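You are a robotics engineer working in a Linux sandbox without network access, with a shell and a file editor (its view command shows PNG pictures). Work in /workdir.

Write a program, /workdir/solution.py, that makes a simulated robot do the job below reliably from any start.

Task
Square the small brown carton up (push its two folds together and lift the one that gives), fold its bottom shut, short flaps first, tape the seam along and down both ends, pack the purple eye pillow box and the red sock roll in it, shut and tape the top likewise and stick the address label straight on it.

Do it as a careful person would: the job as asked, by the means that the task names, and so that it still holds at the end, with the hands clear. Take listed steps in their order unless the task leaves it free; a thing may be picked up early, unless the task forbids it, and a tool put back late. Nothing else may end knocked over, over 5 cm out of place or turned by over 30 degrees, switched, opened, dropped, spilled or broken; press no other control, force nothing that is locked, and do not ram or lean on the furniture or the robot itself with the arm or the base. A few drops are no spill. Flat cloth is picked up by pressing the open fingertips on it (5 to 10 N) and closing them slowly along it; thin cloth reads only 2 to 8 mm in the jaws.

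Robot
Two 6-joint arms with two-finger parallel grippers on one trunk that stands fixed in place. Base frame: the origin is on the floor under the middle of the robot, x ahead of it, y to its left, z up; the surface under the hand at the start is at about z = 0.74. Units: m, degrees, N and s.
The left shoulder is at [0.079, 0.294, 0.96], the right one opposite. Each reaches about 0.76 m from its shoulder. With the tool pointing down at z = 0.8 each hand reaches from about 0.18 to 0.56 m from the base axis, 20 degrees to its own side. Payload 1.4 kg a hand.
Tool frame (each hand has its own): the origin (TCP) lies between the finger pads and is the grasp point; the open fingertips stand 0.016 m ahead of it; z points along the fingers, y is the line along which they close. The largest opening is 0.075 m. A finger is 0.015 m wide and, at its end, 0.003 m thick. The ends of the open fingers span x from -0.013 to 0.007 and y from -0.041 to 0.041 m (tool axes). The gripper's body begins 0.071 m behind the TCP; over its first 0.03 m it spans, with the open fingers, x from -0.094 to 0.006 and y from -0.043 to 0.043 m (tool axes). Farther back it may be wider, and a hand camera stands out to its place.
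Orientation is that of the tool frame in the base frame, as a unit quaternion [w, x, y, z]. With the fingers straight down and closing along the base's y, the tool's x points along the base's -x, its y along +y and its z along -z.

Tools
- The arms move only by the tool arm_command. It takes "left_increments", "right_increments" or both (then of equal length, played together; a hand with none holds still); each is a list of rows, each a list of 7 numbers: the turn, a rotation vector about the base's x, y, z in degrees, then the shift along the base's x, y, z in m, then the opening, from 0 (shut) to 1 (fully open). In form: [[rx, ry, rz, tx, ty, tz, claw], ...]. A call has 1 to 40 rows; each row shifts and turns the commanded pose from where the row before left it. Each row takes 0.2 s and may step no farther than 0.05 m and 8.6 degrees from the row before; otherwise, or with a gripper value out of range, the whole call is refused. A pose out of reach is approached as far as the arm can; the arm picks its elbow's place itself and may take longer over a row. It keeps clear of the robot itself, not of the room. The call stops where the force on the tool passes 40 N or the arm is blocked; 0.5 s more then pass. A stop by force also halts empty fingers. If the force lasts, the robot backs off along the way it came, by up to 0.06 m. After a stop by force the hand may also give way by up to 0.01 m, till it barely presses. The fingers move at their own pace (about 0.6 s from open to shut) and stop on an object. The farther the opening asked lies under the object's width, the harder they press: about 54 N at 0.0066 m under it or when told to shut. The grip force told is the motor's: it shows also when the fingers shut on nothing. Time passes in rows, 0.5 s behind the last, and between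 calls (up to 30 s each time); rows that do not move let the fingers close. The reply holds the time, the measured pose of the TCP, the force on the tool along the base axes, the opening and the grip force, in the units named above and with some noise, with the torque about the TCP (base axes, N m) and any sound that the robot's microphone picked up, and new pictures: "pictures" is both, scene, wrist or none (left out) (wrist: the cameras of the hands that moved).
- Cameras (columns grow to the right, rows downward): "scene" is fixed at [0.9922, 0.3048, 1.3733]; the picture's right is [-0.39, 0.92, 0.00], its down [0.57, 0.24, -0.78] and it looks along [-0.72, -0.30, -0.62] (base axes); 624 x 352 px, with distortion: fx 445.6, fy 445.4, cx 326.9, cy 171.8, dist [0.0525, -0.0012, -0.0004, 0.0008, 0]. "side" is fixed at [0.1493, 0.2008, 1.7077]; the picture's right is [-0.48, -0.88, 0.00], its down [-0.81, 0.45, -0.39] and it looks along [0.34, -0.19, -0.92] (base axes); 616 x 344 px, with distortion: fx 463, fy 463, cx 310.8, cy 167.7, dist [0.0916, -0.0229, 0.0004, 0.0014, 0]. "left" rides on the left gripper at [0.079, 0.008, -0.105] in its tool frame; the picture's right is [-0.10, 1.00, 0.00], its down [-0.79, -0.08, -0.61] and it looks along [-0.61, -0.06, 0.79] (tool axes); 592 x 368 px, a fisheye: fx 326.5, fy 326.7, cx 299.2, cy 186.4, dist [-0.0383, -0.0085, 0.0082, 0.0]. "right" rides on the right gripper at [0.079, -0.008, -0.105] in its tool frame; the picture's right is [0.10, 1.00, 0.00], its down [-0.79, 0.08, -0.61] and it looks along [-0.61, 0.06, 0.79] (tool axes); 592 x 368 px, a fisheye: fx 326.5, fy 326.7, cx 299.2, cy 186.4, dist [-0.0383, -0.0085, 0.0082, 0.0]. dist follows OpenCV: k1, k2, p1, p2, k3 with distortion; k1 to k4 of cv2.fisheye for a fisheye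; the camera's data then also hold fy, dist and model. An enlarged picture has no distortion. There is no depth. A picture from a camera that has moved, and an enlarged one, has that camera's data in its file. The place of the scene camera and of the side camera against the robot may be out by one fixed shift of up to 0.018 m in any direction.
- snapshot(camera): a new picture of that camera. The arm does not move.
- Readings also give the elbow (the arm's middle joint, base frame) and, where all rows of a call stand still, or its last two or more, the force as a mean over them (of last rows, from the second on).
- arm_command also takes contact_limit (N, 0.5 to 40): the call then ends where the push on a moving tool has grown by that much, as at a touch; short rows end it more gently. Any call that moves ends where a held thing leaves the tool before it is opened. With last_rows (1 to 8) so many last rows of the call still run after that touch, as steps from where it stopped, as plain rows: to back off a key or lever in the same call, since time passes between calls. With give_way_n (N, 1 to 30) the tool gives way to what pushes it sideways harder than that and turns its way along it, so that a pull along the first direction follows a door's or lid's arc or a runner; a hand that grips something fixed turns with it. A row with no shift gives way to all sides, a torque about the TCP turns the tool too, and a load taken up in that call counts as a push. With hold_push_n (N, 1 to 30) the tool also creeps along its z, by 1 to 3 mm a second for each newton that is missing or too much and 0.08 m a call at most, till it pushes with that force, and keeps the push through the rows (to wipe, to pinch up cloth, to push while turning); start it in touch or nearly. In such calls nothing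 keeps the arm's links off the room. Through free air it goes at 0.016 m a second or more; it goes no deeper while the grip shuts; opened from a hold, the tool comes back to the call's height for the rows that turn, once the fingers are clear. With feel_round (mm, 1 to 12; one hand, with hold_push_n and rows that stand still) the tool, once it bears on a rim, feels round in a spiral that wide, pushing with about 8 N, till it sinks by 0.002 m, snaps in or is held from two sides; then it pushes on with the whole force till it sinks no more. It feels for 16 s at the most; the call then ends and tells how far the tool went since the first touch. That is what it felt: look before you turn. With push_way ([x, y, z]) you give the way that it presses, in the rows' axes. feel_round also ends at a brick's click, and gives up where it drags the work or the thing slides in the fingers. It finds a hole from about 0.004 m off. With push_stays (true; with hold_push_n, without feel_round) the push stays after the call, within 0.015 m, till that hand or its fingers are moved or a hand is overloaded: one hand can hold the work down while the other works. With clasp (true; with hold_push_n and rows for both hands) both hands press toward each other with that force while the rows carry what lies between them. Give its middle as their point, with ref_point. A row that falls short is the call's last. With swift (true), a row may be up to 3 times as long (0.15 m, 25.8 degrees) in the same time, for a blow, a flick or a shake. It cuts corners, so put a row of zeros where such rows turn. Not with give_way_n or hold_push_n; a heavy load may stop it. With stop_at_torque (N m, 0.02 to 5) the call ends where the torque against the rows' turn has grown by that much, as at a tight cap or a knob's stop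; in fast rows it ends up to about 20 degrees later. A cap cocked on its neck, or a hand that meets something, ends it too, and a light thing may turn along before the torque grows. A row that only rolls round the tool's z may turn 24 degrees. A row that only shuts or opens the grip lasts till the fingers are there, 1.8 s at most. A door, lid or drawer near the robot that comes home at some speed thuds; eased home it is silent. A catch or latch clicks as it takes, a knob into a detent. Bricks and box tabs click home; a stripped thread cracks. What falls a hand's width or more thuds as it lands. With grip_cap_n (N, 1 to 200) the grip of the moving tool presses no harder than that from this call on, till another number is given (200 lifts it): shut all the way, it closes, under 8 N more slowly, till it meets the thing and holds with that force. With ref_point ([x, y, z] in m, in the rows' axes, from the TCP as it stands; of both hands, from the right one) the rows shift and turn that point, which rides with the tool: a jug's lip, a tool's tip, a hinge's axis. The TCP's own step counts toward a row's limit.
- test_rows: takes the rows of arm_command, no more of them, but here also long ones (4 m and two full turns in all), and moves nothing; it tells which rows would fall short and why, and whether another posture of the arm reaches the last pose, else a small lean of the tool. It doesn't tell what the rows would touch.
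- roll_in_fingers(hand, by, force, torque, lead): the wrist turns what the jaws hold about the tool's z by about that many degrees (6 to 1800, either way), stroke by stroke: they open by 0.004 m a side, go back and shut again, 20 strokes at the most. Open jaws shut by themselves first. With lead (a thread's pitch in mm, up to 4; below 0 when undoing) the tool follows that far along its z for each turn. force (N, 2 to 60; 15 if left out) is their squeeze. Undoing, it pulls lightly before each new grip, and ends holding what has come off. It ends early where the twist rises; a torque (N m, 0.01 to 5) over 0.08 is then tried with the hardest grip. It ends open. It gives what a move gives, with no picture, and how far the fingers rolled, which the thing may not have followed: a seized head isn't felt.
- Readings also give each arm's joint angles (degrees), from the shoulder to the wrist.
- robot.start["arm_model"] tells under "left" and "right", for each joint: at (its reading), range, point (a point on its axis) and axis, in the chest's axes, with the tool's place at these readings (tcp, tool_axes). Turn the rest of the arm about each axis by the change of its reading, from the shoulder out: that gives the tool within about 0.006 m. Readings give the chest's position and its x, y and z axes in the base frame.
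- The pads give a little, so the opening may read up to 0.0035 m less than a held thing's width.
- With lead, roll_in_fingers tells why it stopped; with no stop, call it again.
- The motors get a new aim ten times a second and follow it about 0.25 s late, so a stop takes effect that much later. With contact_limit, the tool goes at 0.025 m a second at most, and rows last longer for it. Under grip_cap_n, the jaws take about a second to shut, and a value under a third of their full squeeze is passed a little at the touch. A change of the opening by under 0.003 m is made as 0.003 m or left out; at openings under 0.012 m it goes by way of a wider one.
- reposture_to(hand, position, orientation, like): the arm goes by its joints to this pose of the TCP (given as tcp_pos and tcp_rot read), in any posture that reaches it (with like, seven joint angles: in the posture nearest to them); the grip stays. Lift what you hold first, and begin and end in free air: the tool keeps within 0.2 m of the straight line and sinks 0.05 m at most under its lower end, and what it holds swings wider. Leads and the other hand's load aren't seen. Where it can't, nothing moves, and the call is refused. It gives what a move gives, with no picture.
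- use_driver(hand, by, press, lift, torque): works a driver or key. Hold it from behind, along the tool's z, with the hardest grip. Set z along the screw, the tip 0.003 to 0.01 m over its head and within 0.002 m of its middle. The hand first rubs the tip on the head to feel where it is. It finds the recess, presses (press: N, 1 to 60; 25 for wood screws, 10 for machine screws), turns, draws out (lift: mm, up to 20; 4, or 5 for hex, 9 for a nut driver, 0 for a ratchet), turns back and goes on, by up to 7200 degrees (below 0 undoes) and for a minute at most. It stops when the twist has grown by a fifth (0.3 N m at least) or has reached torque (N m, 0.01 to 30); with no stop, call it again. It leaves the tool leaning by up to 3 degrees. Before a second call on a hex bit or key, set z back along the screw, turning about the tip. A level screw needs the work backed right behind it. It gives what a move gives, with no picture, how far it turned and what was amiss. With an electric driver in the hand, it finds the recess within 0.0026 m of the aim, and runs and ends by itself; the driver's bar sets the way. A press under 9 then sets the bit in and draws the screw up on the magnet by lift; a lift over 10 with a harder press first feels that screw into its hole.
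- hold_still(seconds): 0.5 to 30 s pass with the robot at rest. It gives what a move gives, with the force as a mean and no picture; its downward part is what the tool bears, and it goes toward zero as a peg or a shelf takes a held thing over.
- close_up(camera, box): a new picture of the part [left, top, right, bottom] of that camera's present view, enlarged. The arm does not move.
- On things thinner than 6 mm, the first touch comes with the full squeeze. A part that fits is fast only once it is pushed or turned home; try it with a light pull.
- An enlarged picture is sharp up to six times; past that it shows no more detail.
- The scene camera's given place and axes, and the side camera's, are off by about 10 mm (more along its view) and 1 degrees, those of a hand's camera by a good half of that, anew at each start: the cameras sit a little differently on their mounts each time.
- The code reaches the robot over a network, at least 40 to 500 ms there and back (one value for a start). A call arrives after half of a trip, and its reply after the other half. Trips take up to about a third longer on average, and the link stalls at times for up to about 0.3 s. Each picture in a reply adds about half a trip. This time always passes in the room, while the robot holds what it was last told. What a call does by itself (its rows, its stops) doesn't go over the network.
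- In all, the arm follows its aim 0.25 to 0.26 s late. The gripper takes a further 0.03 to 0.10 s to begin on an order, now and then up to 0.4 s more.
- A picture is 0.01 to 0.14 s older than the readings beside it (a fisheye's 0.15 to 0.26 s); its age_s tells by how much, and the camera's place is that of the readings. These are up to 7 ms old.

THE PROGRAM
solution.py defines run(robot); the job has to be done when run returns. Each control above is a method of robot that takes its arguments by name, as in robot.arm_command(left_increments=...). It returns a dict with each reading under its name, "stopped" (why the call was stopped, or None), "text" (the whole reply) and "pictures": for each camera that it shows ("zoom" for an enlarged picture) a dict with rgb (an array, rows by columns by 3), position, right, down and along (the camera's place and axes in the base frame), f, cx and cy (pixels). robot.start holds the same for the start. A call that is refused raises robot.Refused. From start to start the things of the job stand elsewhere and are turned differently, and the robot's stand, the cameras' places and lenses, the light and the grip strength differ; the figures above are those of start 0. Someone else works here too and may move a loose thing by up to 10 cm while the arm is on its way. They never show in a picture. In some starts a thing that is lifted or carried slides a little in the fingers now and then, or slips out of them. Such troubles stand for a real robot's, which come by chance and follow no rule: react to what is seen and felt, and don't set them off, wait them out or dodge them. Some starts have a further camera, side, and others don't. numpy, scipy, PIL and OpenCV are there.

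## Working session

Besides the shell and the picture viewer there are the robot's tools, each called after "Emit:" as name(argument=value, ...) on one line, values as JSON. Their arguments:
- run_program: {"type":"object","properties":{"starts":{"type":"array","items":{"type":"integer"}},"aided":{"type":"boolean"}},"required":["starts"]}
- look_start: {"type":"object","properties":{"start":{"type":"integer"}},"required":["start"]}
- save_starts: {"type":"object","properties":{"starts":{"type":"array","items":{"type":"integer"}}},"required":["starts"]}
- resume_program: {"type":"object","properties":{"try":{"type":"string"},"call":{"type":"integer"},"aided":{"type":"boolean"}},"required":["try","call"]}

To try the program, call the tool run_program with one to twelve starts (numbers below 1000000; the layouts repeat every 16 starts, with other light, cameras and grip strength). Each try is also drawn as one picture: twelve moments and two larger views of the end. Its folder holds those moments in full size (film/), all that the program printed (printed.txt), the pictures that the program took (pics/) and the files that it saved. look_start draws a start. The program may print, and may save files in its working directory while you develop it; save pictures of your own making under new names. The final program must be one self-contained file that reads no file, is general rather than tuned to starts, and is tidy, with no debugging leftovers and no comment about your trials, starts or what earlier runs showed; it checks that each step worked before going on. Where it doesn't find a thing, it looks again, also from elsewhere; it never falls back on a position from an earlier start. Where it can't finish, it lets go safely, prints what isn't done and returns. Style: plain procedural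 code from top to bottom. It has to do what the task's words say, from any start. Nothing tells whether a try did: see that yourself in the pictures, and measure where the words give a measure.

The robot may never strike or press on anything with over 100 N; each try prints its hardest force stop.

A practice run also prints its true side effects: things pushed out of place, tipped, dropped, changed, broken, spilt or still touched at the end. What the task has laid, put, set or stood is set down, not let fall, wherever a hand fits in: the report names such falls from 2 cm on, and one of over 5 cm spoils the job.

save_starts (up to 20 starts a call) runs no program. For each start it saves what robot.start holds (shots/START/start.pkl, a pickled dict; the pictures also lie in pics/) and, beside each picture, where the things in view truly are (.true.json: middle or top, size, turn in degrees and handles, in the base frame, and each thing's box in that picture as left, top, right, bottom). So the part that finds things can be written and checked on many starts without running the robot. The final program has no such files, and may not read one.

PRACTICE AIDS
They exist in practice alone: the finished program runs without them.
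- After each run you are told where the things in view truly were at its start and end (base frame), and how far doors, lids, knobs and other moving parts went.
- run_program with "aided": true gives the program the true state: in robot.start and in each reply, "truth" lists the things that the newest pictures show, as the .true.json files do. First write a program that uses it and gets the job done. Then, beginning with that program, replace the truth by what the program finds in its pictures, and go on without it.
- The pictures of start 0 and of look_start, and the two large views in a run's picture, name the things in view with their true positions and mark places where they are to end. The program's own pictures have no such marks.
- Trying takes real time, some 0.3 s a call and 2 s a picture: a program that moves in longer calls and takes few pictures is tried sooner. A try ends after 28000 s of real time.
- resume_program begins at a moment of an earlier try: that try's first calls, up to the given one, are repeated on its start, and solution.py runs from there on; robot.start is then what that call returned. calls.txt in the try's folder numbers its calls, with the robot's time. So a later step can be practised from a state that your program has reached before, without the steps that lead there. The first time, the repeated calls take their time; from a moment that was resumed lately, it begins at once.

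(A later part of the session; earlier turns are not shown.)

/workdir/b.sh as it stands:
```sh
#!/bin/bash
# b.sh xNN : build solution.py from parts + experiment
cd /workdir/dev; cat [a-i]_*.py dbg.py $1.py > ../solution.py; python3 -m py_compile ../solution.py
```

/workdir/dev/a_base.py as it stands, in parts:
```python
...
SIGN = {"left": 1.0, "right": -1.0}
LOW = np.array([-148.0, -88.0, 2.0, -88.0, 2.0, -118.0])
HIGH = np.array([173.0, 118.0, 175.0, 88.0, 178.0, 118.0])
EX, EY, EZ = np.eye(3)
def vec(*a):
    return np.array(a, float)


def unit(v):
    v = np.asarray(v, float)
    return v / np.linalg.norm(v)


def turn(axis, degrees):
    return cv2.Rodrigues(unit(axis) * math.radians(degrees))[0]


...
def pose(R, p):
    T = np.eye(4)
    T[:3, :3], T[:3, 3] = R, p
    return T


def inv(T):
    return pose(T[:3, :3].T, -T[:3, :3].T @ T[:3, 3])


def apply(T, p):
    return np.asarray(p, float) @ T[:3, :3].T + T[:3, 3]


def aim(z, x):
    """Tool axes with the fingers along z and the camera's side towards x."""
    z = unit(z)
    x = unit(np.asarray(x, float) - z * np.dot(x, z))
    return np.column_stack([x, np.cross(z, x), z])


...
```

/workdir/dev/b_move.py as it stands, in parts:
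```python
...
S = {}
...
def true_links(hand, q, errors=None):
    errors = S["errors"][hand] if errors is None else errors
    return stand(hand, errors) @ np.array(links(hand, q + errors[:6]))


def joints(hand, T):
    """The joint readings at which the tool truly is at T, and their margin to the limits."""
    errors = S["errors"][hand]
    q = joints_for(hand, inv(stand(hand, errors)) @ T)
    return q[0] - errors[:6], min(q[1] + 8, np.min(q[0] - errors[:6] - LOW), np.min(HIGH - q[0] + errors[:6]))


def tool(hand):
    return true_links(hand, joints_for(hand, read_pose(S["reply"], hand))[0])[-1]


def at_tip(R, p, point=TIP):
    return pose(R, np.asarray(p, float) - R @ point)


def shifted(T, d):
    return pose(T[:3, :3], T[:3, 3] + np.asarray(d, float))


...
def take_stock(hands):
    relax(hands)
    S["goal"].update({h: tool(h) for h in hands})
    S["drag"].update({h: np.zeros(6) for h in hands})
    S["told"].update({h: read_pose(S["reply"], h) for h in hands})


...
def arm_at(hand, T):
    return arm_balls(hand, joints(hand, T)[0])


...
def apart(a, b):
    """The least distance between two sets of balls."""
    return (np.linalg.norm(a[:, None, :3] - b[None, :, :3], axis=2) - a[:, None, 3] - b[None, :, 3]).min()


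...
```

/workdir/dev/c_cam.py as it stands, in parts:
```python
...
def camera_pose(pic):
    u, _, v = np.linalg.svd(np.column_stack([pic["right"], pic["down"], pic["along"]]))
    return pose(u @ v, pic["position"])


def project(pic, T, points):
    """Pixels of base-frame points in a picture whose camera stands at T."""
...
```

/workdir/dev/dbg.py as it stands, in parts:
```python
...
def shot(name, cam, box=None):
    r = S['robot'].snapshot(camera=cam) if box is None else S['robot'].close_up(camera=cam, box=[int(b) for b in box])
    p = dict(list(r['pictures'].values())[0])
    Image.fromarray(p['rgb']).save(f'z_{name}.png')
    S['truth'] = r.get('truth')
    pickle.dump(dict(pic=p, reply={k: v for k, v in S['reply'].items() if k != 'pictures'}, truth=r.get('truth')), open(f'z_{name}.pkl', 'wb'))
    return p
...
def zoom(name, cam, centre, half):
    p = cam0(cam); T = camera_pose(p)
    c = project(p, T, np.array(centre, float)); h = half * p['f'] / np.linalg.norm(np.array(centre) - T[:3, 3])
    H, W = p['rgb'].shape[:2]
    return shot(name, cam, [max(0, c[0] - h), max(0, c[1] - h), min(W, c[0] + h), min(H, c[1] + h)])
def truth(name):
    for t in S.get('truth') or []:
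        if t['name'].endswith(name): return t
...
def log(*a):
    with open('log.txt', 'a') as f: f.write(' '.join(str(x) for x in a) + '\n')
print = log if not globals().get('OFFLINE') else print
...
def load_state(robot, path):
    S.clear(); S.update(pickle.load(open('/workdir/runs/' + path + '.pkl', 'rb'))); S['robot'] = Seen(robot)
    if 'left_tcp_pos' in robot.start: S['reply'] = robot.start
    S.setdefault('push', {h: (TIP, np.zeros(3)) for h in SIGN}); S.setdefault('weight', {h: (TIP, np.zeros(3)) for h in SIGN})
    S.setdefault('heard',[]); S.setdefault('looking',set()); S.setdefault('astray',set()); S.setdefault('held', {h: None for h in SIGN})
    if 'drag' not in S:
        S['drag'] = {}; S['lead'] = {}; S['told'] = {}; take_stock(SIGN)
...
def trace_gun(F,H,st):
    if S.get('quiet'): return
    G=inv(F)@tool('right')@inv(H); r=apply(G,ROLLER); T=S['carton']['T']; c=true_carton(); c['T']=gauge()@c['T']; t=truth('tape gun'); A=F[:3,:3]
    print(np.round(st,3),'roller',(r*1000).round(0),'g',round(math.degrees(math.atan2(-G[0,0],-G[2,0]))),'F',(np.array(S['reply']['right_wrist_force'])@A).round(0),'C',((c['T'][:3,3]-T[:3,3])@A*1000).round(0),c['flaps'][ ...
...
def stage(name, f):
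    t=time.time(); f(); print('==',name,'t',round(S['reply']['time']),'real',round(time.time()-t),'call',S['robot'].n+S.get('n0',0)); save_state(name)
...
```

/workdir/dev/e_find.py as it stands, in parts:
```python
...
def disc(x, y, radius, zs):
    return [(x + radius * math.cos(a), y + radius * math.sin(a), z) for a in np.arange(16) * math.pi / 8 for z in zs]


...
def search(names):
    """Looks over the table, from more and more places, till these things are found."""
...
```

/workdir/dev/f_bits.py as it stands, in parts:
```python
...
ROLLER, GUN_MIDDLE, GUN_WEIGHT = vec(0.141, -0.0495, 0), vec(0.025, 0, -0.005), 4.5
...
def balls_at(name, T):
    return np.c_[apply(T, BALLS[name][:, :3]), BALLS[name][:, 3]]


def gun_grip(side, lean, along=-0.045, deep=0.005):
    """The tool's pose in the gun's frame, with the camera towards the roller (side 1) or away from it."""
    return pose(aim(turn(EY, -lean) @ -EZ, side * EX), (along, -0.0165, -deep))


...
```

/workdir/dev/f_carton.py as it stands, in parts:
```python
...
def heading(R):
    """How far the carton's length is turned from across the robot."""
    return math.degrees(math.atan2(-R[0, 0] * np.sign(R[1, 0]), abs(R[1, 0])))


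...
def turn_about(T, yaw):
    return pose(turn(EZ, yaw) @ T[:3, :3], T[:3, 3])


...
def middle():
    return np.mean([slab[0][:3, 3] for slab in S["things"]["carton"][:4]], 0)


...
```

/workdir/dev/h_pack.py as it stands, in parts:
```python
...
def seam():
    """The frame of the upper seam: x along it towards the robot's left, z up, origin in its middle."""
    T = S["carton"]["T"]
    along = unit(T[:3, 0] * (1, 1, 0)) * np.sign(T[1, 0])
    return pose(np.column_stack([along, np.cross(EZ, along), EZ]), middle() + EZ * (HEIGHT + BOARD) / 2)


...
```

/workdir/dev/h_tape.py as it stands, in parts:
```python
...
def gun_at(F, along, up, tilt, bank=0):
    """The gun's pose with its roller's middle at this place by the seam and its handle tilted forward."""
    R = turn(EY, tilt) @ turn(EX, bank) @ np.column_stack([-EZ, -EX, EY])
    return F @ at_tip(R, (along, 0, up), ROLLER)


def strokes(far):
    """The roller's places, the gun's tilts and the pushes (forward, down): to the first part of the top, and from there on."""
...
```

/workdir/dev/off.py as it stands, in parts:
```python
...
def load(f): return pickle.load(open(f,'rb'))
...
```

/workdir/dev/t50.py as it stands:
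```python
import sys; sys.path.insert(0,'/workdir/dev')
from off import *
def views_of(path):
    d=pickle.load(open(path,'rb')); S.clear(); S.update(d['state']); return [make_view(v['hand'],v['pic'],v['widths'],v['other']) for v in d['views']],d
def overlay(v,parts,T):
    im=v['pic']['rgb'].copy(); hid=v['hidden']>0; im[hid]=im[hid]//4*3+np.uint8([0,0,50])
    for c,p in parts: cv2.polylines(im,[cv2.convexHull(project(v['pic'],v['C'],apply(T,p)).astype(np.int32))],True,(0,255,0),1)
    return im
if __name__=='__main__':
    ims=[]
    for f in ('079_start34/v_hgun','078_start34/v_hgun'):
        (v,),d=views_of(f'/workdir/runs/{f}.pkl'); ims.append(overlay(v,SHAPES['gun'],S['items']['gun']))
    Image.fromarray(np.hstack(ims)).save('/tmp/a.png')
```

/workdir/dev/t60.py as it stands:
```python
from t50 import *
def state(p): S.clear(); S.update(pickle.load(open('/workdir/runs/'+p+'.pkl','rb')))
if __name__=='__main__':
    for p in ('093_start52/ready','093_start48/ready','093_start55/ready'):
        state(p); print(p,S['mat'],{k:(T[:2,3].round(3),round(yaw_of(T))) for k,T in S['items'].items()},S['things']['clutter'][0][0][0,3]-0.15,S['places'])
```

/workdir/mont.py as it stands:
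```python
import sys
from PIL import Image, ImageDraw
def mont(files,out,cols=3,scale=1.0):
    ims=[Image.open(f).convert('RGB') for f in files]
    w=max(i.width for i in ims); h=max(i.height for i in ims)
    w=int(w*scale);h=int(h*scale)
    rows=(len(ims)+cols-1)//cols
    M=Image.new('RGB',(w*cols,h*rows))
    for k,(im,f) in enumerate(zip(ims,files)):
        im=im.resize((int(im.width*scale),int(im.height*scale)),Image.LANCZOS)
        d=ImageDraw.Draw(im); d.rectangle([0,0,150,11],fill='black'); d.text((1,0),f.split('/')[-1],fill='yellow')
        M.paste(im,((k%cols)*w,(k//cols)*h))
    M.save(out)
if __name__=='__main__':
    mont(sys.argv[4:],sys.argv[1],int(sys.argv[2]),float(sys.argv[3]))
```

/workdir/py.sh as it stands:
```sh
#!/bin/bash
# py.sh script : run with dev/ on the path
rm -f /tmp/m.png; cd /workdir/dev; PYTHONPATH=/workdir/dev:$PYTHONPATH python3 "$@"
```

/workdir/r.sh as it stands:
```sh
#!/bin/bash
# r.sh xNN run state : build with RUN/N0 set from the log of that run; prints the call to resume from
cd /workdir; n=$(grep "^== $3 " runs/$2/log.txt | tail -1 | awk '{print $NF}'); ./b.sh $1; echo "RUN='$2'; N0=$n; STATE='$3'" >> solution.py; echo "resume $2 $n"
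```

```bash
cd /workdir; cat > dev/x55.py <<'E'
RUN=None
@guarded
def run(robot):
    load_state(robot,RUN+'/'+STATE); F=seam(); take_stock(SIGN)
    H=gun_grip(1,15); G=inv(F)@tool('right')@inv(H); print('roller',apply(G,ROLLER),math.degrees(math.atan2(-G[0,0],-G[2,0])))
    L,R=arm_at('left',tool('left')),arm_at('right',tool('right'))
    D=np.linalg.norm(L[:,None,:3]-R[None,:,:3],axis=2)-L[:,None,3]-R[None,:,3]
    for k in np.argsort(D.ravel())[:5]:
        i,j=np.unravel_index(k,D.shape); print(i,len(L),j,len(R),D[i,j],L[i],R[j])
    i,j=np.unravel_index(D.argmin(),D.shape)
    zoom('a','scene',R[j,:3],0.2); shot('r','right'); shot('l','left')
    try: zoom('b','side',R[j,:3],0.2)
    except Exception as e: print(e)
    print(truth('tape gun'))
E
./r.sh x55 116_start117 trouble1
```

```text
resume 116_start117 329
```

Emit:
resume_program(try="116_start117", call=328, aided=true)

```text
start 117: the program ran to its end; ended at 617 s after 6 calls; force stops 0; side effects: mail carton back bottom is still touched; mail gun is still touched; picture: runs/117_start117/film.png
truly, at the start (base frame, m): purple eye pillow box middle [0.43, 0.283, 0.758], turned -180.0 degrees; small brown carton inside top [0.442, 0.085, 0.818], turned -99.0 degrees; red sock roll middle [0.439, -0.249, 0.76], turned -108.0 degrees; address label middle [0.526, 0.343, 0.815], turned -80.0 degrees; small brown carton left bottom flap middle [0.407, 0.126, 0.748], turned to 0.0 degrees (shut 90.0, open 0.0); small brown carton front bottom flap middle [0.398, 0.091, 0.742], turned to 0.0 degrees (shut 90.0, open 0.0); small brown carton back bottom flap middle [0.375, -0.057, 0.751], turned to 0.0 degrees (shut 90.0, open 0.0); small brown carton right bottom flap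 middle [0.374, -0.092, 0.744], turned to -0.0 degrees (shut 90.0, open 0.0); small brown carton left wall middle [0.491, 0.112, 0.748], turned to 2.0 degrees (shut 90.0, open 0.0); label feeder middle [0.552, 0.348, 0.777], turned -80.0 degrees; small brown carton back wall middle [0.463, -0.07, 0.751], turned to 178.0 degrees (shut 90.0, open 0.0); small brown carton right wall middle [0.458, -0.105, 0.744], turned to 2.0 degrees (shut 90.0, open 0.0); small brown carton left top flap middle [0.575, 0.099, 0.748], turned to 0.0 degrees (shut 90.0, open 0.0); small brown carton front top flap middle [0.574, 0.064, 0.742], turned to 0.0 degrees (shut 90.0, open 0.0); small brown carton back top flap middle [0.551, -0.084, 0.751], turned to 0.0 degrees (shut 90.0, open 0.0); small brown carton right top flap middle [0.542, -0.118, 0.744], turned to -0.0 degrees (shut 90.0, open 0.0)
truly, at the end (base frame, m): small brown carton middle [0.42, -0.169, 0.866], turned -47.0 degrees; purple eye pillow box middle [0.389, 0.342, 0.758], turned -180.0 degrees; small brown carton inside top [0.476, -0.117, 0.911], turned -47.0 degrees; red sock roll middle [0.38, -0.354, 0.76], turned -167.0 degrees; address label middle [0.526, 0.343, 0.815], turned -80.0 degrees; small brown carton back bottom flap middle [0.509, -0.096, 0.917], turned to 90.3 degrees (shut 90.0, open 0.0); red tape gun middle [0.35, 0.01, 1.06], turned -49.0 degrees; small brown carton left bottom flap middle [0.428, -0.066, 0.913], turned to 90.4 degrees (shut 90.0, open 0.0); small brown carton back wall middle [0.537, -0.07, 0.866], turned to 92.6 degrees (shut 90.0, open 0.0); small brown carton left wall middle [0.403, -0.037, 0.866], turned to 87.4 degrees (shut 90.0, open 0.0); small brown carton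 front bottom flap middle [0.448, -0.143, 0.917], turned to 90.3 degrees (shut 90.0, open 0.0); small brown carton right bottom flap middle [0.53, -0.173, 0.912], turned to 91.9 degrees (shut 90.0, open 0.0); small brown carton back top flap middle [0.534, -0.073, 0.778], turned to 5.9 degrees (shut 90.0, open 0.0); small brown carton left top flap middle [0.403, -0.038, 0.781], turned to 1.2 degrees (shut 90.0, open 0.0); small brown carton right wall middle [0.554, -0.202, 0.866], turned to 87.4 degrees (shut 90.0, open 0.0); small brown carton front top flap middle [0.42, -0.169, 0.778], turned to 0.0 degrees (shut 90.0, open 0.0)
truly, parts that move: small brown carton left bottom flap turns from 90 (shut) to 0 (open) degrees: 0 at the start, 0 to 154.6 on the way, 90.4 at the end; small brown carton front bottom flap turns from 90 (shut) to 0 (open) degrees: 0 at the start, 0 to 90.3 on the way, 90.3 at the end; small brown carton back bottom flap turns from 90 (shut) to 0 (open) degrees: 0 at the start, -1.5 to 90.4 on the way, 90.3 at the end; small brown carton right bottom flap turns from 90 (shut) to 0 (open) degrees: -0 at the start, -0 to 155.3 on the way, 91.9 at the end; small brown carton left wall turns from 90 (shut) to 0 (open) degrees: 2 at the start, 2 to 135 on the way, 87.4 at the end; small brown carton back wall turns from 90 (shut) to 0 (open) degrees: 178 at the start, 45 to 178 on the way, 92.6 at the end; small brown carton right wall turns from 90 (shut) to 0 (open) degrees: 2 at the start, 2 to 135 on the way, 87.4 at the end; small brown carton left top flap turns from 90 (shut) to 0 (open) degrees: 0 at the start, 0 to 4.4 on the way, 1.2 at the end
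```

```bash
cd /workdir; cat runs/117_start117/log.txt | cut -c1-200; ls runs/117_start117; python3 mont.py /tmp/m.png 2 1 runs/117_start117/z_*.png
```

```text
roller [ 0.1172 -0.015   0.0102] 45.93920743799782
2 33 27 47 0.025147495006213064 [0.4038 0.0666 0.9852 0.018 ] [0.3731 0.0035 1.0147 0.033 ]
2 33 26 47 0.0320278513797405 [0.4038 0.0666 0.9852 0.018 ] [0.3581 0.019  1.0356 0.033 ]
26 33 31 47 0.035529180112675 [0.3036 0.1903 1.1721 0.04  ] [0.2781 0.1016 1.1475 0.02  ]
2 33 28 47 0.03652217086927802 [0.4038 0.0666 0.9852 0.018 ] [ 0.3955 -0.0169  0.9747  0.03  ]
25 33 31 47 0.03803344566819521 [0.2701 0.206  1.1209 0.05  ] [0.2781 0.1016 1.1475 0.02  ]
{'name': 'red tape gun', 'centre': [0.35, 0.01, 1.06], 'size': [0.307, 0.125, 0.058], 'yaw': -49.0, 'tilt': 101, 'foot_top_z': [0.897, 1.223], 'handles': [[0.309, 0.067, 1.124]]}
calls.txt
film
film.png
log.txt
pics
printed.txt
solution.py
z_a.pkl
z_a.png
z_b.pkl
z_b.png
z_l.pkl
z_l.png
z_r.pkl
z_r.png
```

View /tmp/m.png

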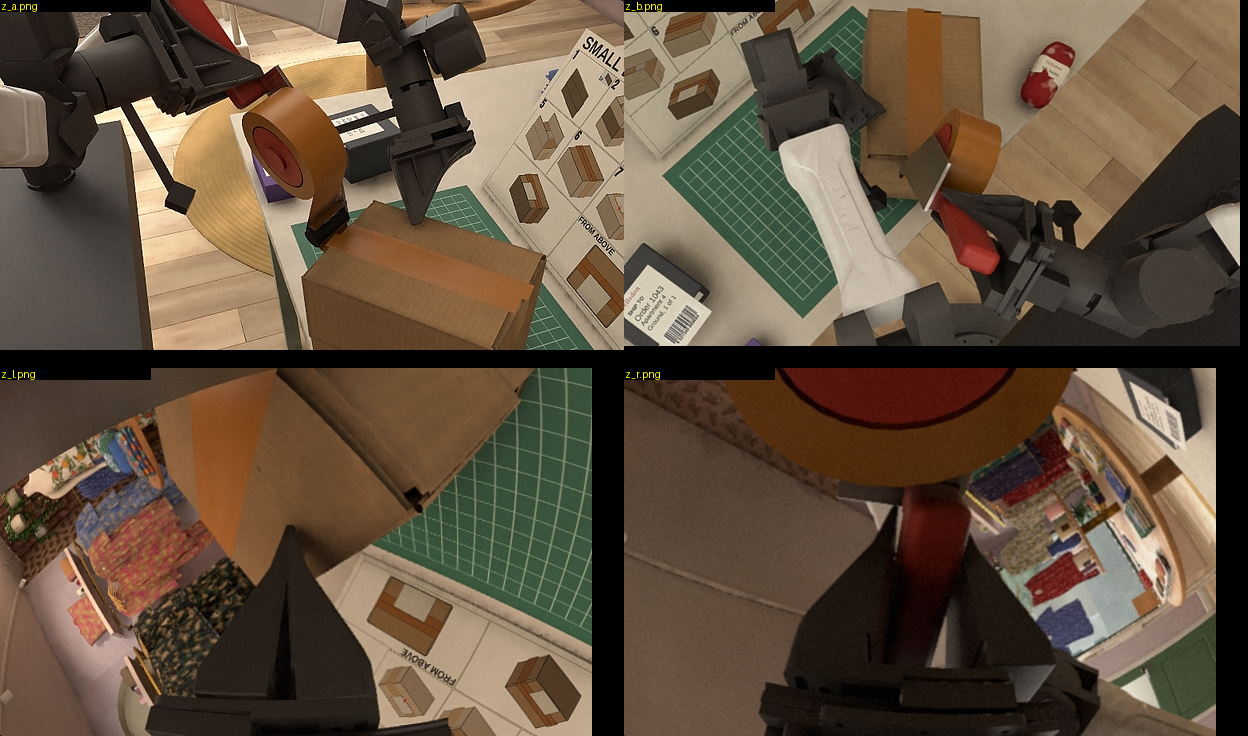

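```bash
cd /workdir; cat > /tmp/a3.py <<'E'
from t60 import *
state('116_start117/trouble1')
d=pickle.load(open('/workdir/runs/117_start117/z_b.pkl','rb')); S['reply'].update(d['reply'])
p=d['pic']; C=camera_pose(p); H=gun_grip(1,15)
G=tool('right')@inv(H)
im=cv2.resize(p['rgb'],None,fx=2,fy=2)
print(G[:3,3],d['truth'] and [t for t in d['truth'] if 'gun' in t['name']])
def dr(pts,col,closed=True): cv2.polylines(im,[(project(p,C,pts)*2).astype(np.int32)],closed,col,1)
dr(apply(G,np.array(disc(0.0355,0.009,0.0545,(-0.023,)))),(0,255,0))
dr(apply(G,np.array([(-0.03,-0.045,-0.028),(0.1,-0.045,-0.028),(0.1,0.045,-0.028),(-0.03,0.045,-0.028)])),(255,255,0))
for b in np.vstack([arm_at('left',tool('left')),arm_at('right',tool('right'))[24:]]):
    u=project(p,C,b[:3]); r=b[3]*p['f']/np.linalg.norm(b[:3]-C[:3,3]); cv2.circle(im,tuple((u*2).astype(int)),int(r*2),(0,200,255),1)
ims=[im]
import glob
f=sorted(glob.glob('/workdir/runs/116_start117/v_h09gun.pkl'))[0]
Image.fromarray(im).save('/tmp/m.png')
E
./py.sh /tmp/a3.py; ls runs/116_start117/pics | sed -n 1,60p | tr '\n' ' '
```

```text
[0.3545 0.0196 1.062 ] [{'name': 'red tape gun', 'centre': [0.35, 0.01, 1.06], 'size': [0.307, 0.125, 0.058], 'yaw': -49.0, 'tilt': 101, 'foot_top_z': [0.897, 1.223], 'handles': [[0.309, 0.067, 1.124]]}]
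000_left.json 000_left.png 000_right.json 000_right.png 000_scene.json 000_scene.png 000_side.json 000_side.png 003_left.json 003_left.png 004_right.json 004_right.png 009_left.json 009_left.png 011_left.json 011_left.png 014_left.json 014_left.png 016_left.json 016_left.png 019_left.json 019_left.png 021_left.json 021_left.png 024_left.json 024_left.png 029_right.json 029_right.png 031_right.json 031_right.png 034_right.json 034_right.png 038_right.json 038_right.png 041_right.json 041_right.png 043_right.json 043_right.png 046_right.json 046_right.png 049_left.json 049_left.png 051_left.json 051_left.png 054_right.json 054_right.png 056_right.json 056_right.png 059_right.json 059_right.png 062_right.json 062_right.png 065_right.json 065_right.png 071_right.json 071_right.png 084_right.json 084_right.png 087_right.json 087_right.png 
```

View /tmp/m.png

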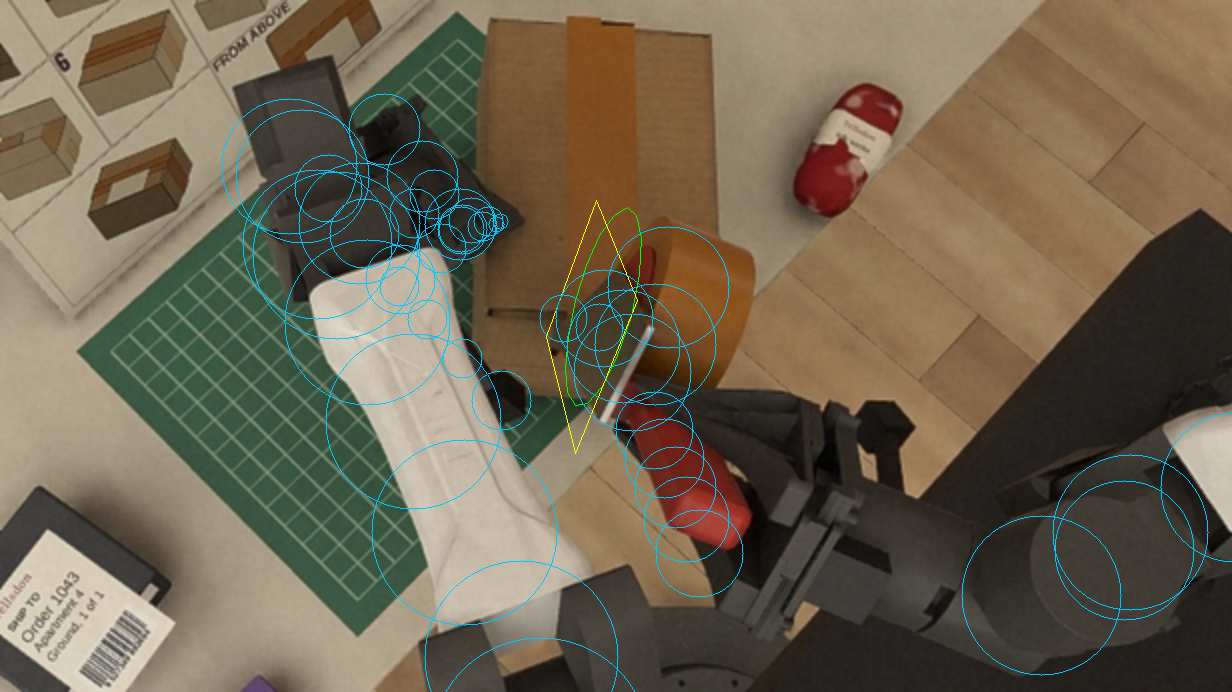

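```bash
cd /workdir; ls runs/117_start117/film runs/117_start117/pics; cat runs/117_start117/printed.txt | head; python3 -c "
from PIL import Image
im=Image.open('runs/117_start117/film.png'); print(im.size); w,h=im.size; im.crop((0,int(h*0.55),w,h)).save('/tmp/m.png')"
```

```text
runs/117_start117/film:
00_0s.png
01_33s.png
02_67s.png
03_98s.png
04_124s.png
05_155s.png
06_209s.png
07_263s.png
08_329s.png
09_415s.png
10_549s.png
11_617s.png

runs/117_start117/pics:
375_scene.json
375_scene.png
376_zoom.json
376_zoom.png
377_right.json
377_right.png
378_left.json
378_left.png
379_side.json
379_side.png
380_zoom.json
380_zoom.png
(1280, 1000)
```

View /tmp/m.png

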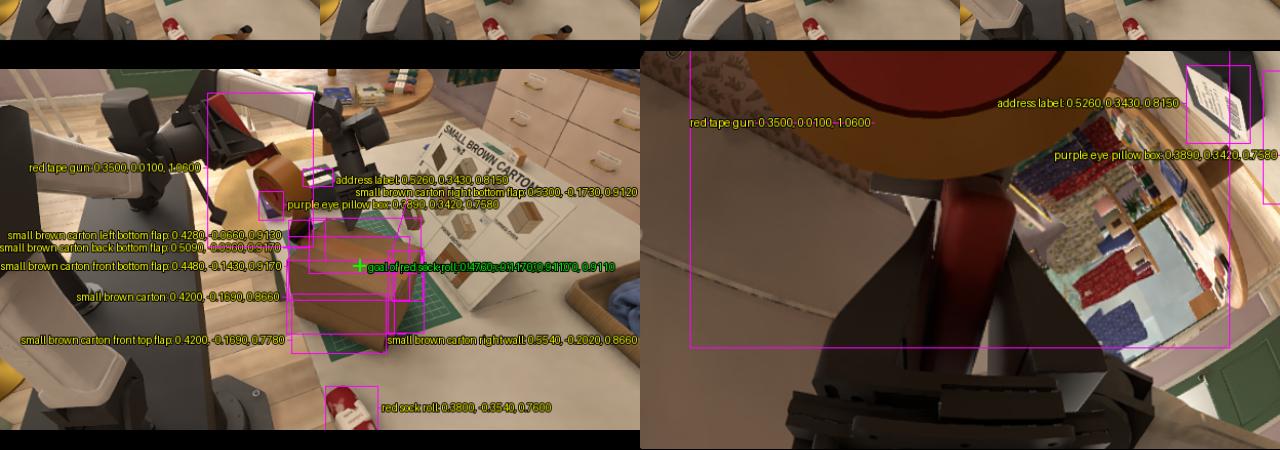

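```bash
cd /workdir; grep -ho "the [a-z]* [a-z ]* leant on [a-z]*" runs/*/log.txt | sort | uniq -c; cat > dev/x54.py <<'E'
RUN=None
@guarded
def run(robot):
    global move
    load_state(robot,RUN+'/'+STATE); S['n0']=N0
    plain=move; H=gun_grip(1,15); n=[0]
    def traced(paths,*a,**k):
        plain(paths,*a,**k)
        if S['held']['right'] and 'right' in paths:
            F=seam(); G=inv(F)@S['goal']['right']@inv(H); r=apply(G,ROLLER)
            if 0.09<r[0]<0.15 and abs(r[1])<0.02 and r[2]<0.03:
                trace_gun(F,H,(round(r[0],3),round(r[2],3),round(math.degrees(math.atan2(-G[0,0],-G[2,0])))))
                L,R=arm_at('left',tool('left')),arm_at('right',tool('right'))
                D=np.linalg.norm(L[:,None,:3]-R[None,:,:3],axis=2)-L[:,None,3]-R[None,:,3]
                print('    ',S['robot'].n+N0,[(*map(int,np.unravel_index(k,D.shape)),round(D.flat[k],3)) for k in np.argsort(D.ravel())[:4]],'Lq',(joints('left',tool('left'))[0]-joints('left',S['goal']['left'])[0]).round(1),'Rq',(joints('right',tool('right'))[0]-joints('right',S['goal']['right'])[0]).round(1))
                if r[0]>0.13 and n[0]<2:
                    n[0]+=1; c=apply(F,(0.16,-0.05,0.15))
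                    zoom('g%d'%n[0],'scene',c,0.2); zoom('h%d'%n[0],'side',c,0.13); shot('l%d'%n[0],'left')
    move=traced
    stage('tape1',tape_end)
E
./r.sh x54 116_start117 shut1
```

```text
     15 the left forearm leant on something
      3 the left wrist leant on something
resume 116_start117 253
```

Emit:
resume_program(try="116_start117", call=253, aided=true)

```text
start 117: the program ran to its end; ended at 625 s after 97 calls; force stops 0; side effects: mail carton back bottom is still touched; mail gun is still touched; picture: runs/118_start117/film.png
truly, at the start (base frame, m): purple eye pillow box middle [0.43, 0.283, 0.758], turned -180.0 degrees; small brown carton inside top [0.442, 0.085, 0.818], turned -99.0 degrees; red sock roll middle [0.439, -0.249, 0.76], turned -108.0 degrees; address label middle [0.526, 0.343, 0.815], turned -80.0 degrees; small brown carton left bottom flap middle [0.407, 0.126, 0.748], turned to 0.0 degrees (shut 90.0, open 0.0); small brown carton front bottom flap middle [0.398, 0.091, 0.742], turned to 0.0 degrees (shut 90.0, open 0.0); small brown carton back bottom flap middle [0.375, -0.057, 0.751], turned to 0.0 degrees (shut 90.0, open 0.0); small brown carton right bottom flap middle [0.374, -0.092, 0.744], turned to -0.0 degrees (shut 90.0, open 0.0); small brown carton left wall middle [0.491, 0.112, 0.748], turned to 2.0 degrees (shut 90.0, open 0.0); label feeder middle [0.552, 0.348, 0.777], turned -80.0 degrees; small brown carton back wall middle [0.463, -0.07, 0.751], turned to 178.0 degrees (shut 90.0, open 0.0); small brown carton right wall middle [0.458, -0.105, 0.744], turned to 2.0 degrees (shut 90.0, open 0.0); small brown carton left top flap middle [0.575, 0.099, 0.748], turned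 to 0.0 degrees (shut 90.0, open 0.0); small brown carton front top flap middle [0.574, 0.064, 0.742], turned to 0.0 degrees (shut 90.0, open 0.0); small brown carton back top flap middle [0.551, -0.084, 0.751], turned to 0.0 degrees (shut 90.0, open 0.0); small brown carton right top flap middle [0.542, -0.118, 0.744], turned to -0.0 degrees (shut 90.0, open 0.0)
truly, at the end (base frame, m): small brown carton middle [0.429, -0.178, 0.866], turned -48.0 degrees; purple eye pillow box middle [0.389, 0.342, 0.758], turned -180.0 degrees; small brown carton inside top [0.485, -0.126, 0.911], turned -48.0 degrees; red sock roll middle [0.38, -0.354, 0.76], turned -167.0 degrees; address label middle [0.526, 0.343, 0.815], turned -80.0 degrees; red tape gun middle [0.346, 0.004, 1.046], turned -51.0 degrees; small brown carton back bottom flap middle [0.518, -0.105, 0.917], turned to 90.3 degrees (shut 90.0, open 0.0); small brown carton left bottom flap middle [0.437, -0.075, 0.913], turned to 90.4 degrees (shut 90.0, open 0.0); small brown carton back wall middle [0.547, -0.079, 0.866], turned to 92.5 degrees (shut 90.0, open 0.0); small brown carton left wall middle [0.412, -0.045, 0.866], turned to 87.5 degrees (shut 90.0, open 0.0); small brown carton front bottom flap middle [0.457, -0.152, 0.917], turned to 90.3 degrees (shut 90.0, open 0.0); small brown carton right bottom flap middle [0.538, -0.182, 0.912], turned to 91.9 degrees (shut 90.0, open 0.0); small brown carton back top flap middle [0.546, -0.079, 0.778], turned to 0.6 degrees (shut 90.0, open 0.0); small brown carton left top flap middle [0.413, -0.046, 0.782], turned to 1.2 degrees (shut 90.0, open 0.0); small brown carton right wall middle [0.563, -0.211, 0.866], turned to 87.5 degrees (shut 90.0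, open 0.0); small brown carton front top flap middle [0.429, -0.178, 0.778], turned to -0.0 degrees (shut 90.0, open 0.0)
truly, parts that move: small brown carton left bottom flap turns from 90 (shut) to 0 (open) degrees: 0 at the start, 0 to 154.6 on the way, 90.4 at the end; small brown carton front bottom flap turns from 90 (shut) to 0 (open) degrees: 0 at the start, 0 to 90.3 on the way, 90.3 at the end; small brown carton back bottom flap turns from 90 (shut) to 0 (open) degrees: 0 at the start, -1.5 to 90.4 on the way, 90.3 at the end; small brown carton right bottom flap turns from 90 (shut) to 0 (open) degrees: -0 at the start, -0 to 155.3 on the way, 91.9 at the end; small brown carton left wall turns from 90 (shut) to 0 (open) degrees: 2 at the start, 2 to 135 on the way, 87.5 at the end; small brown carton back wall turns from 90 (shut) to 0 (open) degrees: 178 at the start, 45 to 178 on the way, 92.5 at the end; small brown carton right wall turns from 90 (shut) to 0 (open) degrees: 2 at the start, 2 to 135 on the way, 87.5 at the end; small brown carton left top flap turns from 90 (shut) to 0 (open) degrees: 0 at the start, 0 to 4.4 on the way, 1.2 at the end
```

```bash
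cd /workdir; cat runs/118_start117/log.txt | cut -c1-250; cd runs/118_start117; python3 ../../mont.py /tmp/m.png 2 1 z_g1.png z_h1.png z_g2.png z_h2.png
```

```text
9 see t 494 mid [ 0.479 -0.117  0.867] hd 42.8 sk 87.3 sh 0.87 [54 90 51 90] | off [2 2 0] 0.2 sk 87 [53 90 51 92]
tape 0.48 -26 [  0.587   0.956   1.043   0.481   0.04   50.     50.    345.      0.012   0.05 ]
gun [ 0.484 -0.489] 48 0.69/0.99 off [1 1 0] -0.3 tilt 0
   shift 9 gun [-1. -2.] 0.97/0.42 [-1. -1.  0.]
   shift 10 gun [ 1. -2.] 0.97/0.36 [-1. -1.  0.]
took gun 1.02 0.0219 [-1.5  0.   3. ]
  slid gun [-0.5  0.  -3.5] 0.0218
[ 0.103  0.006 26.   ] roller [101.   4.   7.] g 27 F [-2.  1.  5.] C [ 2.  2. -0.] [90. 90. 90. 92.] slip [-2.  3.  5.]
     322 [(11, 22, np.float64(0.039)), (11, 28, np.float64(0.044)), (11, 27, np.float64(0.045)), (9, 28, np.float64(0.048))] Lq [ 0.  -0.   1.2 -1.3  0.3 -0.1] Rq [ 0.  -0.2  0.1  0.1  0.1 -0.5]
[ 0.099  0.006 28.   ] roller [106.   2.   8.] g 27 F [-0. -0.  2.] C [ 2.  2. -0.] [90. 90. 90. 92.] slip [-1.  3.  4.]
     326 [(11, 22, np.float64(0.04)), (11, 28, np.float64(0.044)), (11, 27, np.float64(0.047)), (9, 28, np.float64(0.049))] Lq [-0.   0.1  1.1 -0.9  0.5 -0. ] Rq [ 0.1 -0.3 -0.6  0.8 -0.6  1.1]
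[ 0.103  0.012 28.   ] roller [107.   1.  10.] g 27 F [-1.  6. -8.] C [ 2.  2. -0.] [90. 90. 90. 92.] slip [0. 2. 4.]
     329 [(11, 22, np.float64(0.039)), (11, 28, np.float64(0.044)), (11, 27, np.float64(0.048)), (11, 23, np.float64(0.049))] Lq [-0.   0.1  1.1 -0.9  0.5 -0. ] Rq [ 0.  -0.2  0.6 -0.7 -0.7  0.5]
[ 0.137  0.012 28.   ] roller [138.   6.   4.] g 28 F [-1.  4. -7.] C [ 2.  2. -0.] [90. 90. 90. 92.] slip [-1.  2.  4.]
     332 [(2, 27, np.float64(0.033)), (2, 28, np.float64(0.038)), (2, 26, np.float64(0.043)), (2, 22, np.float64(0.048))] Lq [-0.   0.1  1.1 -0.9  0.5 -0. ] Rq [-0.1  0.5  0.5  0.4 -0.6  0.1]
[ 0.141 -0.008 34.   ] roller [142.   2.  -4.] g 34 F [-1.  1. -2.] C [ 2.  2. -0.] [90. 90. 90. 92.] slip [-1.  3.  4.]
     340 [(2, 27, np.float64(0.022)), (2, 28, np.float64(0.032)), (2, 26, np.float64(0.032)), (2, 22, np.float64(0.035))] Lq [-0.  -0.   1.3 -1.   0.6 -0. ] Rq [ 0.2  0.3 -1.3  1.2  0.4  0.3]
  ! 91 619.3 the left forearm leant on something, up to 6 N
[ 0.14  -0.025 42.   ] roller [132.  -6.  -2.] g 39 F [-6.  2.  2.] C [ 2.  2. -0.] [90. 90. 90. 92.] slip [-2.  3.  3.]
     346 [(2, 27, np.float64(0.021)), (2, 26, np.float64(0.03)), (2, 28, np.float64(0.032)), (2, 22, np.float64(0.039))] Lq [-0.   0.1  1.1 -0.8  0.6 -0.1] Rq [-1.2 -1.4 -1.  -3.3  4.4  1.8]
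  ! 94 622.4 the left forearm leant on something, up to 12 N
[ 0.131 -0.025 50.   ] roller [121.  -9.   6.] g 43 F [-11.   5.   4.] C [ 2. -0. -0.] [90. 90. 90. 92.] slip [-4.  3.  2.]
     349 [(2, 27, np.float64(0.026)), (2, 26, np.float64(0.033)), (2, 28, np.float64(0.036)), (26, 31, np.float64(0.038))] Lq [-0.2  0.2  1.  -0.7  0.5 -0.1] Rq [-2.1 -2.  -1.2 -7.4  6.8  2.9]
  ! 97 625.2 the left forearm leant on something, up to 17 N | stopped in row 2 (right hand): the arm was blocked; the commanded pose is now the measured one
TROUBLE a move was stopped in row 2 (right hand): the arm was blocked; the commanded pose is now the measured one [('stage', 2734), ('tape_end', 2384), ('tape_seam', 2345), ('roll', 2320), ('traced', 2770), ('move', 243)]
```

View /tmp/m.png

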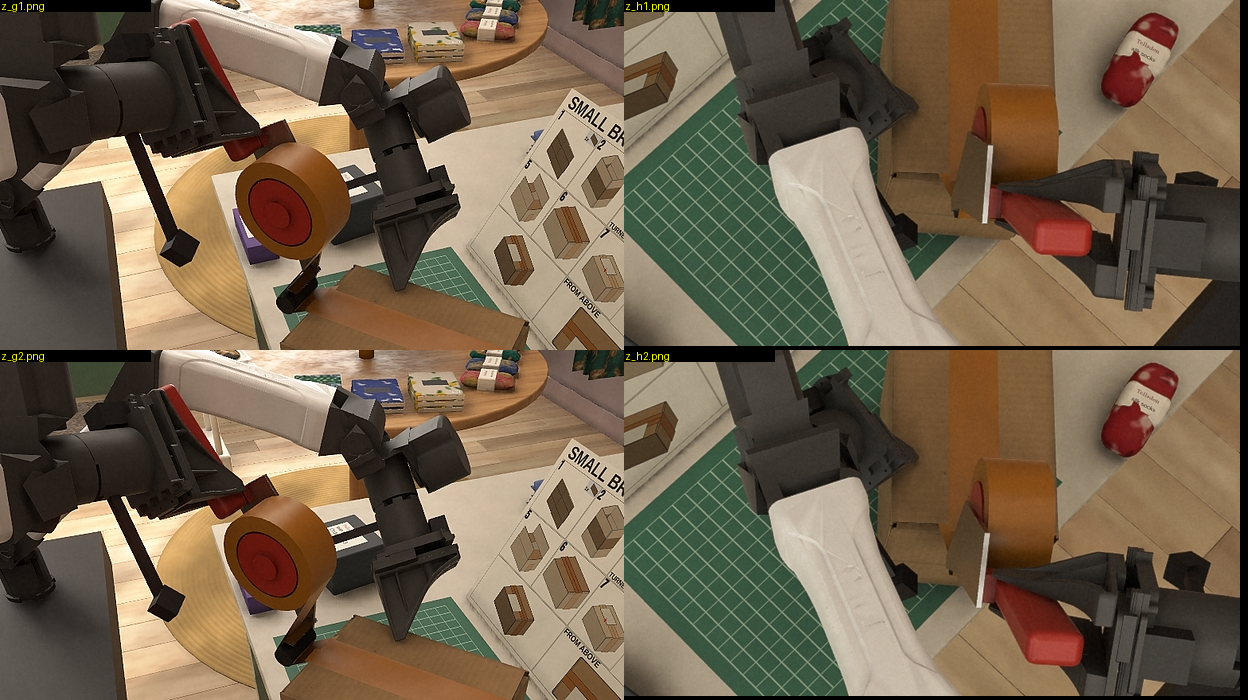

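```bash
cd /workdir; cat > /tmp/a4.py <<'E'
from t60 import *
state('116_start117/trouble1')
d=pickle.load(open('/workdir/runs/117_start117/z_b.pkl','rb')); r=d['reply']; S['reply'].update(r)
print({k:v for k,v in r.items() if k.startswith(('left','right','text'))})
H=gun_grip(1,15); M=tool('right'); G=M@inv(H); F=seam()
f=np.array(r['right_wrist_force']); m=np.array(r['right_moment'])
g=apply(G,GUN_MIDDLE)-M[:3,3]; f2=f+4.5*EZ; m2=m-np.cross(g,-4.5*EZ)
p=np.cross(f2,m2)/(f2@f2)
print('f',f2,'m',m2,'pitch',f2@m2/(f2@f2))
for t in np.linspace(-0.2,0.2,9):
    P=M[:3,3]+p+t*unit(f2); print(P.round(3),'tool',apply(inv(M),P).round(3),'gun',apply(inv(G),P).round(3),'seam',apply(inv(F),P).round(3))
print(LOW,HIGH)
print('right camera',apply(M,(0.088,0,-0.12)))
print(arm_at('left',tool('left'))[22:])
E
./py.sh /tmp/a4.py
```

```text
{'text': "time: 613.1\nleft_tcp_pos: [0.4883, -0.0437, 0.9344]\nleft_tcp_rot: [0.066, 0.09, 0.898, -0.426]\nleft_wrist_force: [1.8, -1.5, 14.4]\nleft_moment: [-0.13, 0.05, 0.02]\nleft_grip_width: 0.0\nleft_finger_force: 39.8\nleft_joint angles: [25.3, 50.7, 0.0, 56.7, 42.2, 46.9, 26.0]\nleft_elbow: [0.2631, 0.2039, 1.127]\nright_tcp_pos: [0.3415, 0.0476, 1.0783]\nright_tcp_rot: [0.678, -0.398, 0.602, -0.135]\nright_wrist_force: [7.4, -12.9, 9.5]\nright_moment: [2.09, 1.22, -0.19]\nright_grip_width: 0.024\nright_finger_force: 53.5\nright_joint angles: [69.5, 2.4, 0.0, 125.4, -34.2, 137.3, -42.1]\nright_elbow: [0.071, -0.271, 1.2239]\nright joints allow a turn about the tool's z of: [170.0, -60.0]\nthe left forearm leant on something, up to 17 N\nchest position: [-0.0, -0.0, 0.96]\nchest axes: [[1.0, 0.0, 0.0001], [0.0, 1.0, 0.0001], [-0.0001, -0.0001, 1.0]]", 'left_tcp_pos': [0.4883, -0.0437, 0.9344], 'left_tcp_rot': [0.066, 0.09, 0.898, -0.426], 'left_wrist_force':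 [1.8, -1.5, 14.4], 'left_moment': [-0.13, 0.05, 0.02], 'left_grip_width': 0.0, 'left_finger_force': 39.8, 'left_joint angles': [25.3, 50.7, 0.0, 56.7, 42.2, 46.9, 26.0], 'left_elbow': [0.2631, 0.2039, 1.127], 'right_tcp_pos': [0.3415, 0.0476, 1.0783], 'right_tcp_rot': [0.678, -0.398, 0.602, -0.135], 'right_wrist_force': [7.4, -12.9, 9.5], 'right_moment': [2.09, 1.22, -0.19], 'right_grip_width': 0.024, 'right_finger_force': 53.5, 'right_joint angles': [69.5, 2.4, 0.0, 125.4, -34.2, 137.3, -42.1], 'right_elbow': [0.071, -0.271, 1.2239], "right joints allow a turn about the tool's z of": [170.0, -60.0]}
f [  7.4 -12.9  14. ] m [ 1.8787  1.0408 -0.19  ] pitch -0.0052342260810438
[0.23  0.249 1.022] tool [-0.108  0.198 -0.015] gun [-0.153 -0.215 -0.018] seam [ 0.438 -0.066  0.103]
[0.248 0.218 1.056] tool [-0.107  0.148 -0.012] gun [-0.152 -0.165 -0.022] seam [ 0.403 -0.058  0.137]
[0.266 0.186 1.091] tool [-0.107  0.098 -0.008] gun [-0.15  -0.115 -0.025] seam [ 0.367 -0.049  0.171]
[0.284 0.154 1.125] tool [-0.106  0.048 -0.004] gun [-0.149 -0.065 -0.028] seam [ 0.332 -0.041  0.206]
[0.302 0.123 1.159] tool [-0.105 -0.001 -0.001] gun [-0.147 -0.015 -0.031] seam [ 0.296 -0.033  0.24 ]
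[0.32  0.091 1.194] tool [-0.105 -0.051  0.003] gun [-0.146  0.035 -0.035] seam [ 0.261 -0.025  0.274]
[0.338 0.06  1.228] tool [-0.104 -0.101  0.006] gun [-0.144  0.085 -0.038] seam [ 0.225 -0.017  0.309]
[0.357 0.028 1.262] tool [-0.104 -0.151  0.01 ] gun [-0.142  0.134 -0.041] seam [ 0.19  -0.009  0.343]
[ 0.375 -0.004  1.296] tool [-0.103 -0.201  0.013] gun [-0.141  0.184 -0.045] seam [ 0.154 -0.001  0.377]
[-148.  -88.    2.  -88.    2. -118.] [173. 118. 175.  88. 178. 118.]
right camera [ 0.2452 -0.0482  1.0209]
[[0.4991 0.1015 1.1046 0.042 ]
 [0.5441 0.081  1.0971 0.035 ]
 [0.5671 0.0708 1.0607 0.038 ]
 [0.2701 0.206  1.1209 0.05  ]
 [0.3036 0.1903 1.1721 0.04  ]
 [0.3558 0.1666 1.1541 0.04  ]
 [0.4079 0.1429 1.1361 0.04  ]
 [0.46   0.1193 1.1181 0.04  ]
 [0.1332 0.2694 0.9989 0.045 ]
 [0.179  0.2481 1.0398 0.045 ]
 [0.2249 0.2269 1.0807 0.045 ]]
```

```bash
cd /workdir; cat > /tmp/a5.py <<'E'
from t60 import *
import glob,re
H=gun_grip(1,15)
for f in sorted(glob.glob('/workdir/runs/116_start*/log.txt')):
    L=open(f).read().split('\n'); run=f.split('/')[3]
    for n,l in enumerate(L):
        if l.startswith('tape '):
            see=[x for x in L[:n] if ' see t' in x][-1]; mid=[float(x) for x in re.search(r'mid \[(.*?)\]',see)[1].split()]; hd=float(re.search(r'hd (\S+)',see)[1])
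            why=[float(x) for x in re.search(r'\[(.*)\]',l)[1].split()]; top=mid[2]<0.85
            state(run+('/shut2' if top else '/shut1')); T=S['carton']['T']
            T=turn_about(T,hd-heading(T)) if False else pose(turn(EZ,hd-heading(T)),(0,0,0))@T
            S['carton']['T']=T; S['carton']['T']=shifted(T,vec(*mid)-middle()); F=seam()
            along,lean,way,roll=why[4:8]
            B=F@at_tip(turn(EZ,way)@turn(EX,lean)@turn(EZ,roll)@aim(-EZ,EX),(along,-0.058,0.002))
            S['claw'].update(left=0,right=0.3); S['load']['right']=balls_at('gun',inv(H)); Lb=arm_at('left',B); fr=true_links('left',joints('left',B)[0])[2]
            out=[]
            for st in strokes(-26)[1][10:]:
                G=gun_at(F,*st[:3]); R=arm_at('right',G@H)
                out.append((apart(Lb[25:30],R),apply(inv(fr),apply(G,(-0.14,-0.0165,0))),st[:3]))
            o=min(out,key=lambda x:x[0])
            end=[i for i,x in enumerate(L) if i>n and ('see t' in x)][0]
            print(run,'top' if top else 'bot',mid[:2],hd,why[4:8],'%.3f'%o[0],o[1].round(3),np.round(o[2],3),[re.search(r'up to (\d+)',x)[1] for x in L[n:end] if 'leant' in x])
E
./py.sh /tmp/a5.py
```

```text
116_start103 bot [0.47, -0.119] 44.2 [0.04, 50.0, 50.0, 330.0] 0.027 [ 0.04  -0.085 -0.024] [ 0.133 -0.024 50.   ] []
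116_start103 top [0.467, -0.13] 43.3 [0.04, 50.0, 50.0, 330.0] 0.004 [ 0.054 -0.043 -0.026] [ 0.142 -0.006 34.   ] []
116_start103 top [0.464, -0.132] 43.3 [0.04, 50.0, 50.0, 330.0] 0.004 [ 0.054 -0.043 -0.026] [ 0.142 -0.006 34.   ] []
116_start104 bot [0.424, -0.089] 42.7 [0.04, 50.0, 44.0, 352.5] 0.023 [ 0.027 -0.086 -0.02 ] [ 0.141 -0.024 42.   ] ['6']
116_start104 top [0.424, -0.134] 42.7 [0.0, 50.0, 50.0, 330.0] -0.006 [ 0.032 -0.039 -0.04 ] [ 0.142 -0.006 34.   ] []
116_start105 bot [0.428, -0.112] 45.5 [0.0, 50.0, 50.0, 330.0] 0.035 [ 0.029 -0.1   -0.01 ] [ 0.141 -0.024 42.   ] []
116_start105 top [0.423, -0.137] 42.8 [0.0, 50.0, 50.0, 330.0] -0.006 [ 0.038 -0.051 -0.011] [ 0.138  0.014 28.   ] []
116_start106 bot [0.417, -0.08] 44.5 [0.04, 50.0, 50.0, 337.5] 0.043 [ 0.06  -0.091 -0.028] [ 0.141 -0.024 42.   ] []
116_start106 top [0.42, -0.135] 41.8 [0.0, 50.0, 50.0, 330.0] -0.008 [ 0.035 -0.052 -0.003] [ 0.138  0.014 28.   ] []
116_start107 bot [0.425, -0.109] 45.0 [0.0, 50.0, 50.0, 330.0] 0.032 [ 0.027 -0.097 -0.012] [ 0.141 -0.024 42.   ] []
116_start108 bot [0.43, -0.132] 46.7 [0.0, 50.0, 50.0, 300.0] 0.025 [ 0.041 -0.083 -0.022] [ 0.141 -0.024 42.   ] []
116_start108 top [0.424, -0.138] 39.8 [0.04, 50.0, 50.0, 330.0] 0.001 [ 0.052 -0.049 -0.   ] [ 0.138  0.014 28.   ] []
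116_start117 bot [0.479, -0.117] 42.8 [0.04, 50.0, 50.0, 345.0] 0.017 [ 0.029 -0.081 -0.013] [ 0.133 -0.024 50.   ] ['6', '13', '17', '22']
116_start117 bot [0.457, -0.127] 44.3 [0.04, 50.0, 50.0, 330.0] 0.024 [ 0.038 -0.084 -0.02 ] [ 0.133 -0.024 50.   ] []
116_start117 top [0.468, -0.13] 43.6 [0.04, 50.0, 50.0, 330.0] 0.008 [ 0.056 -0.046 -0.029] [ 0.142 -0.006 34.   ] []
116_start118 bot [0.425, -0.118] 41.8 [0.04, 50.0, 50.0, 330.0] 0.042 [ 0.052 -0.086 -0.048] [ 0.133 -0.024 50.   ] []
116_start118 top [0.421, -0.136] 39.4 [0.04, 50.0, 25.0, 60.0] 0.000 [-0.06  -0.041 -0.016] [ 0.142 -0.006 34.   ] []
```

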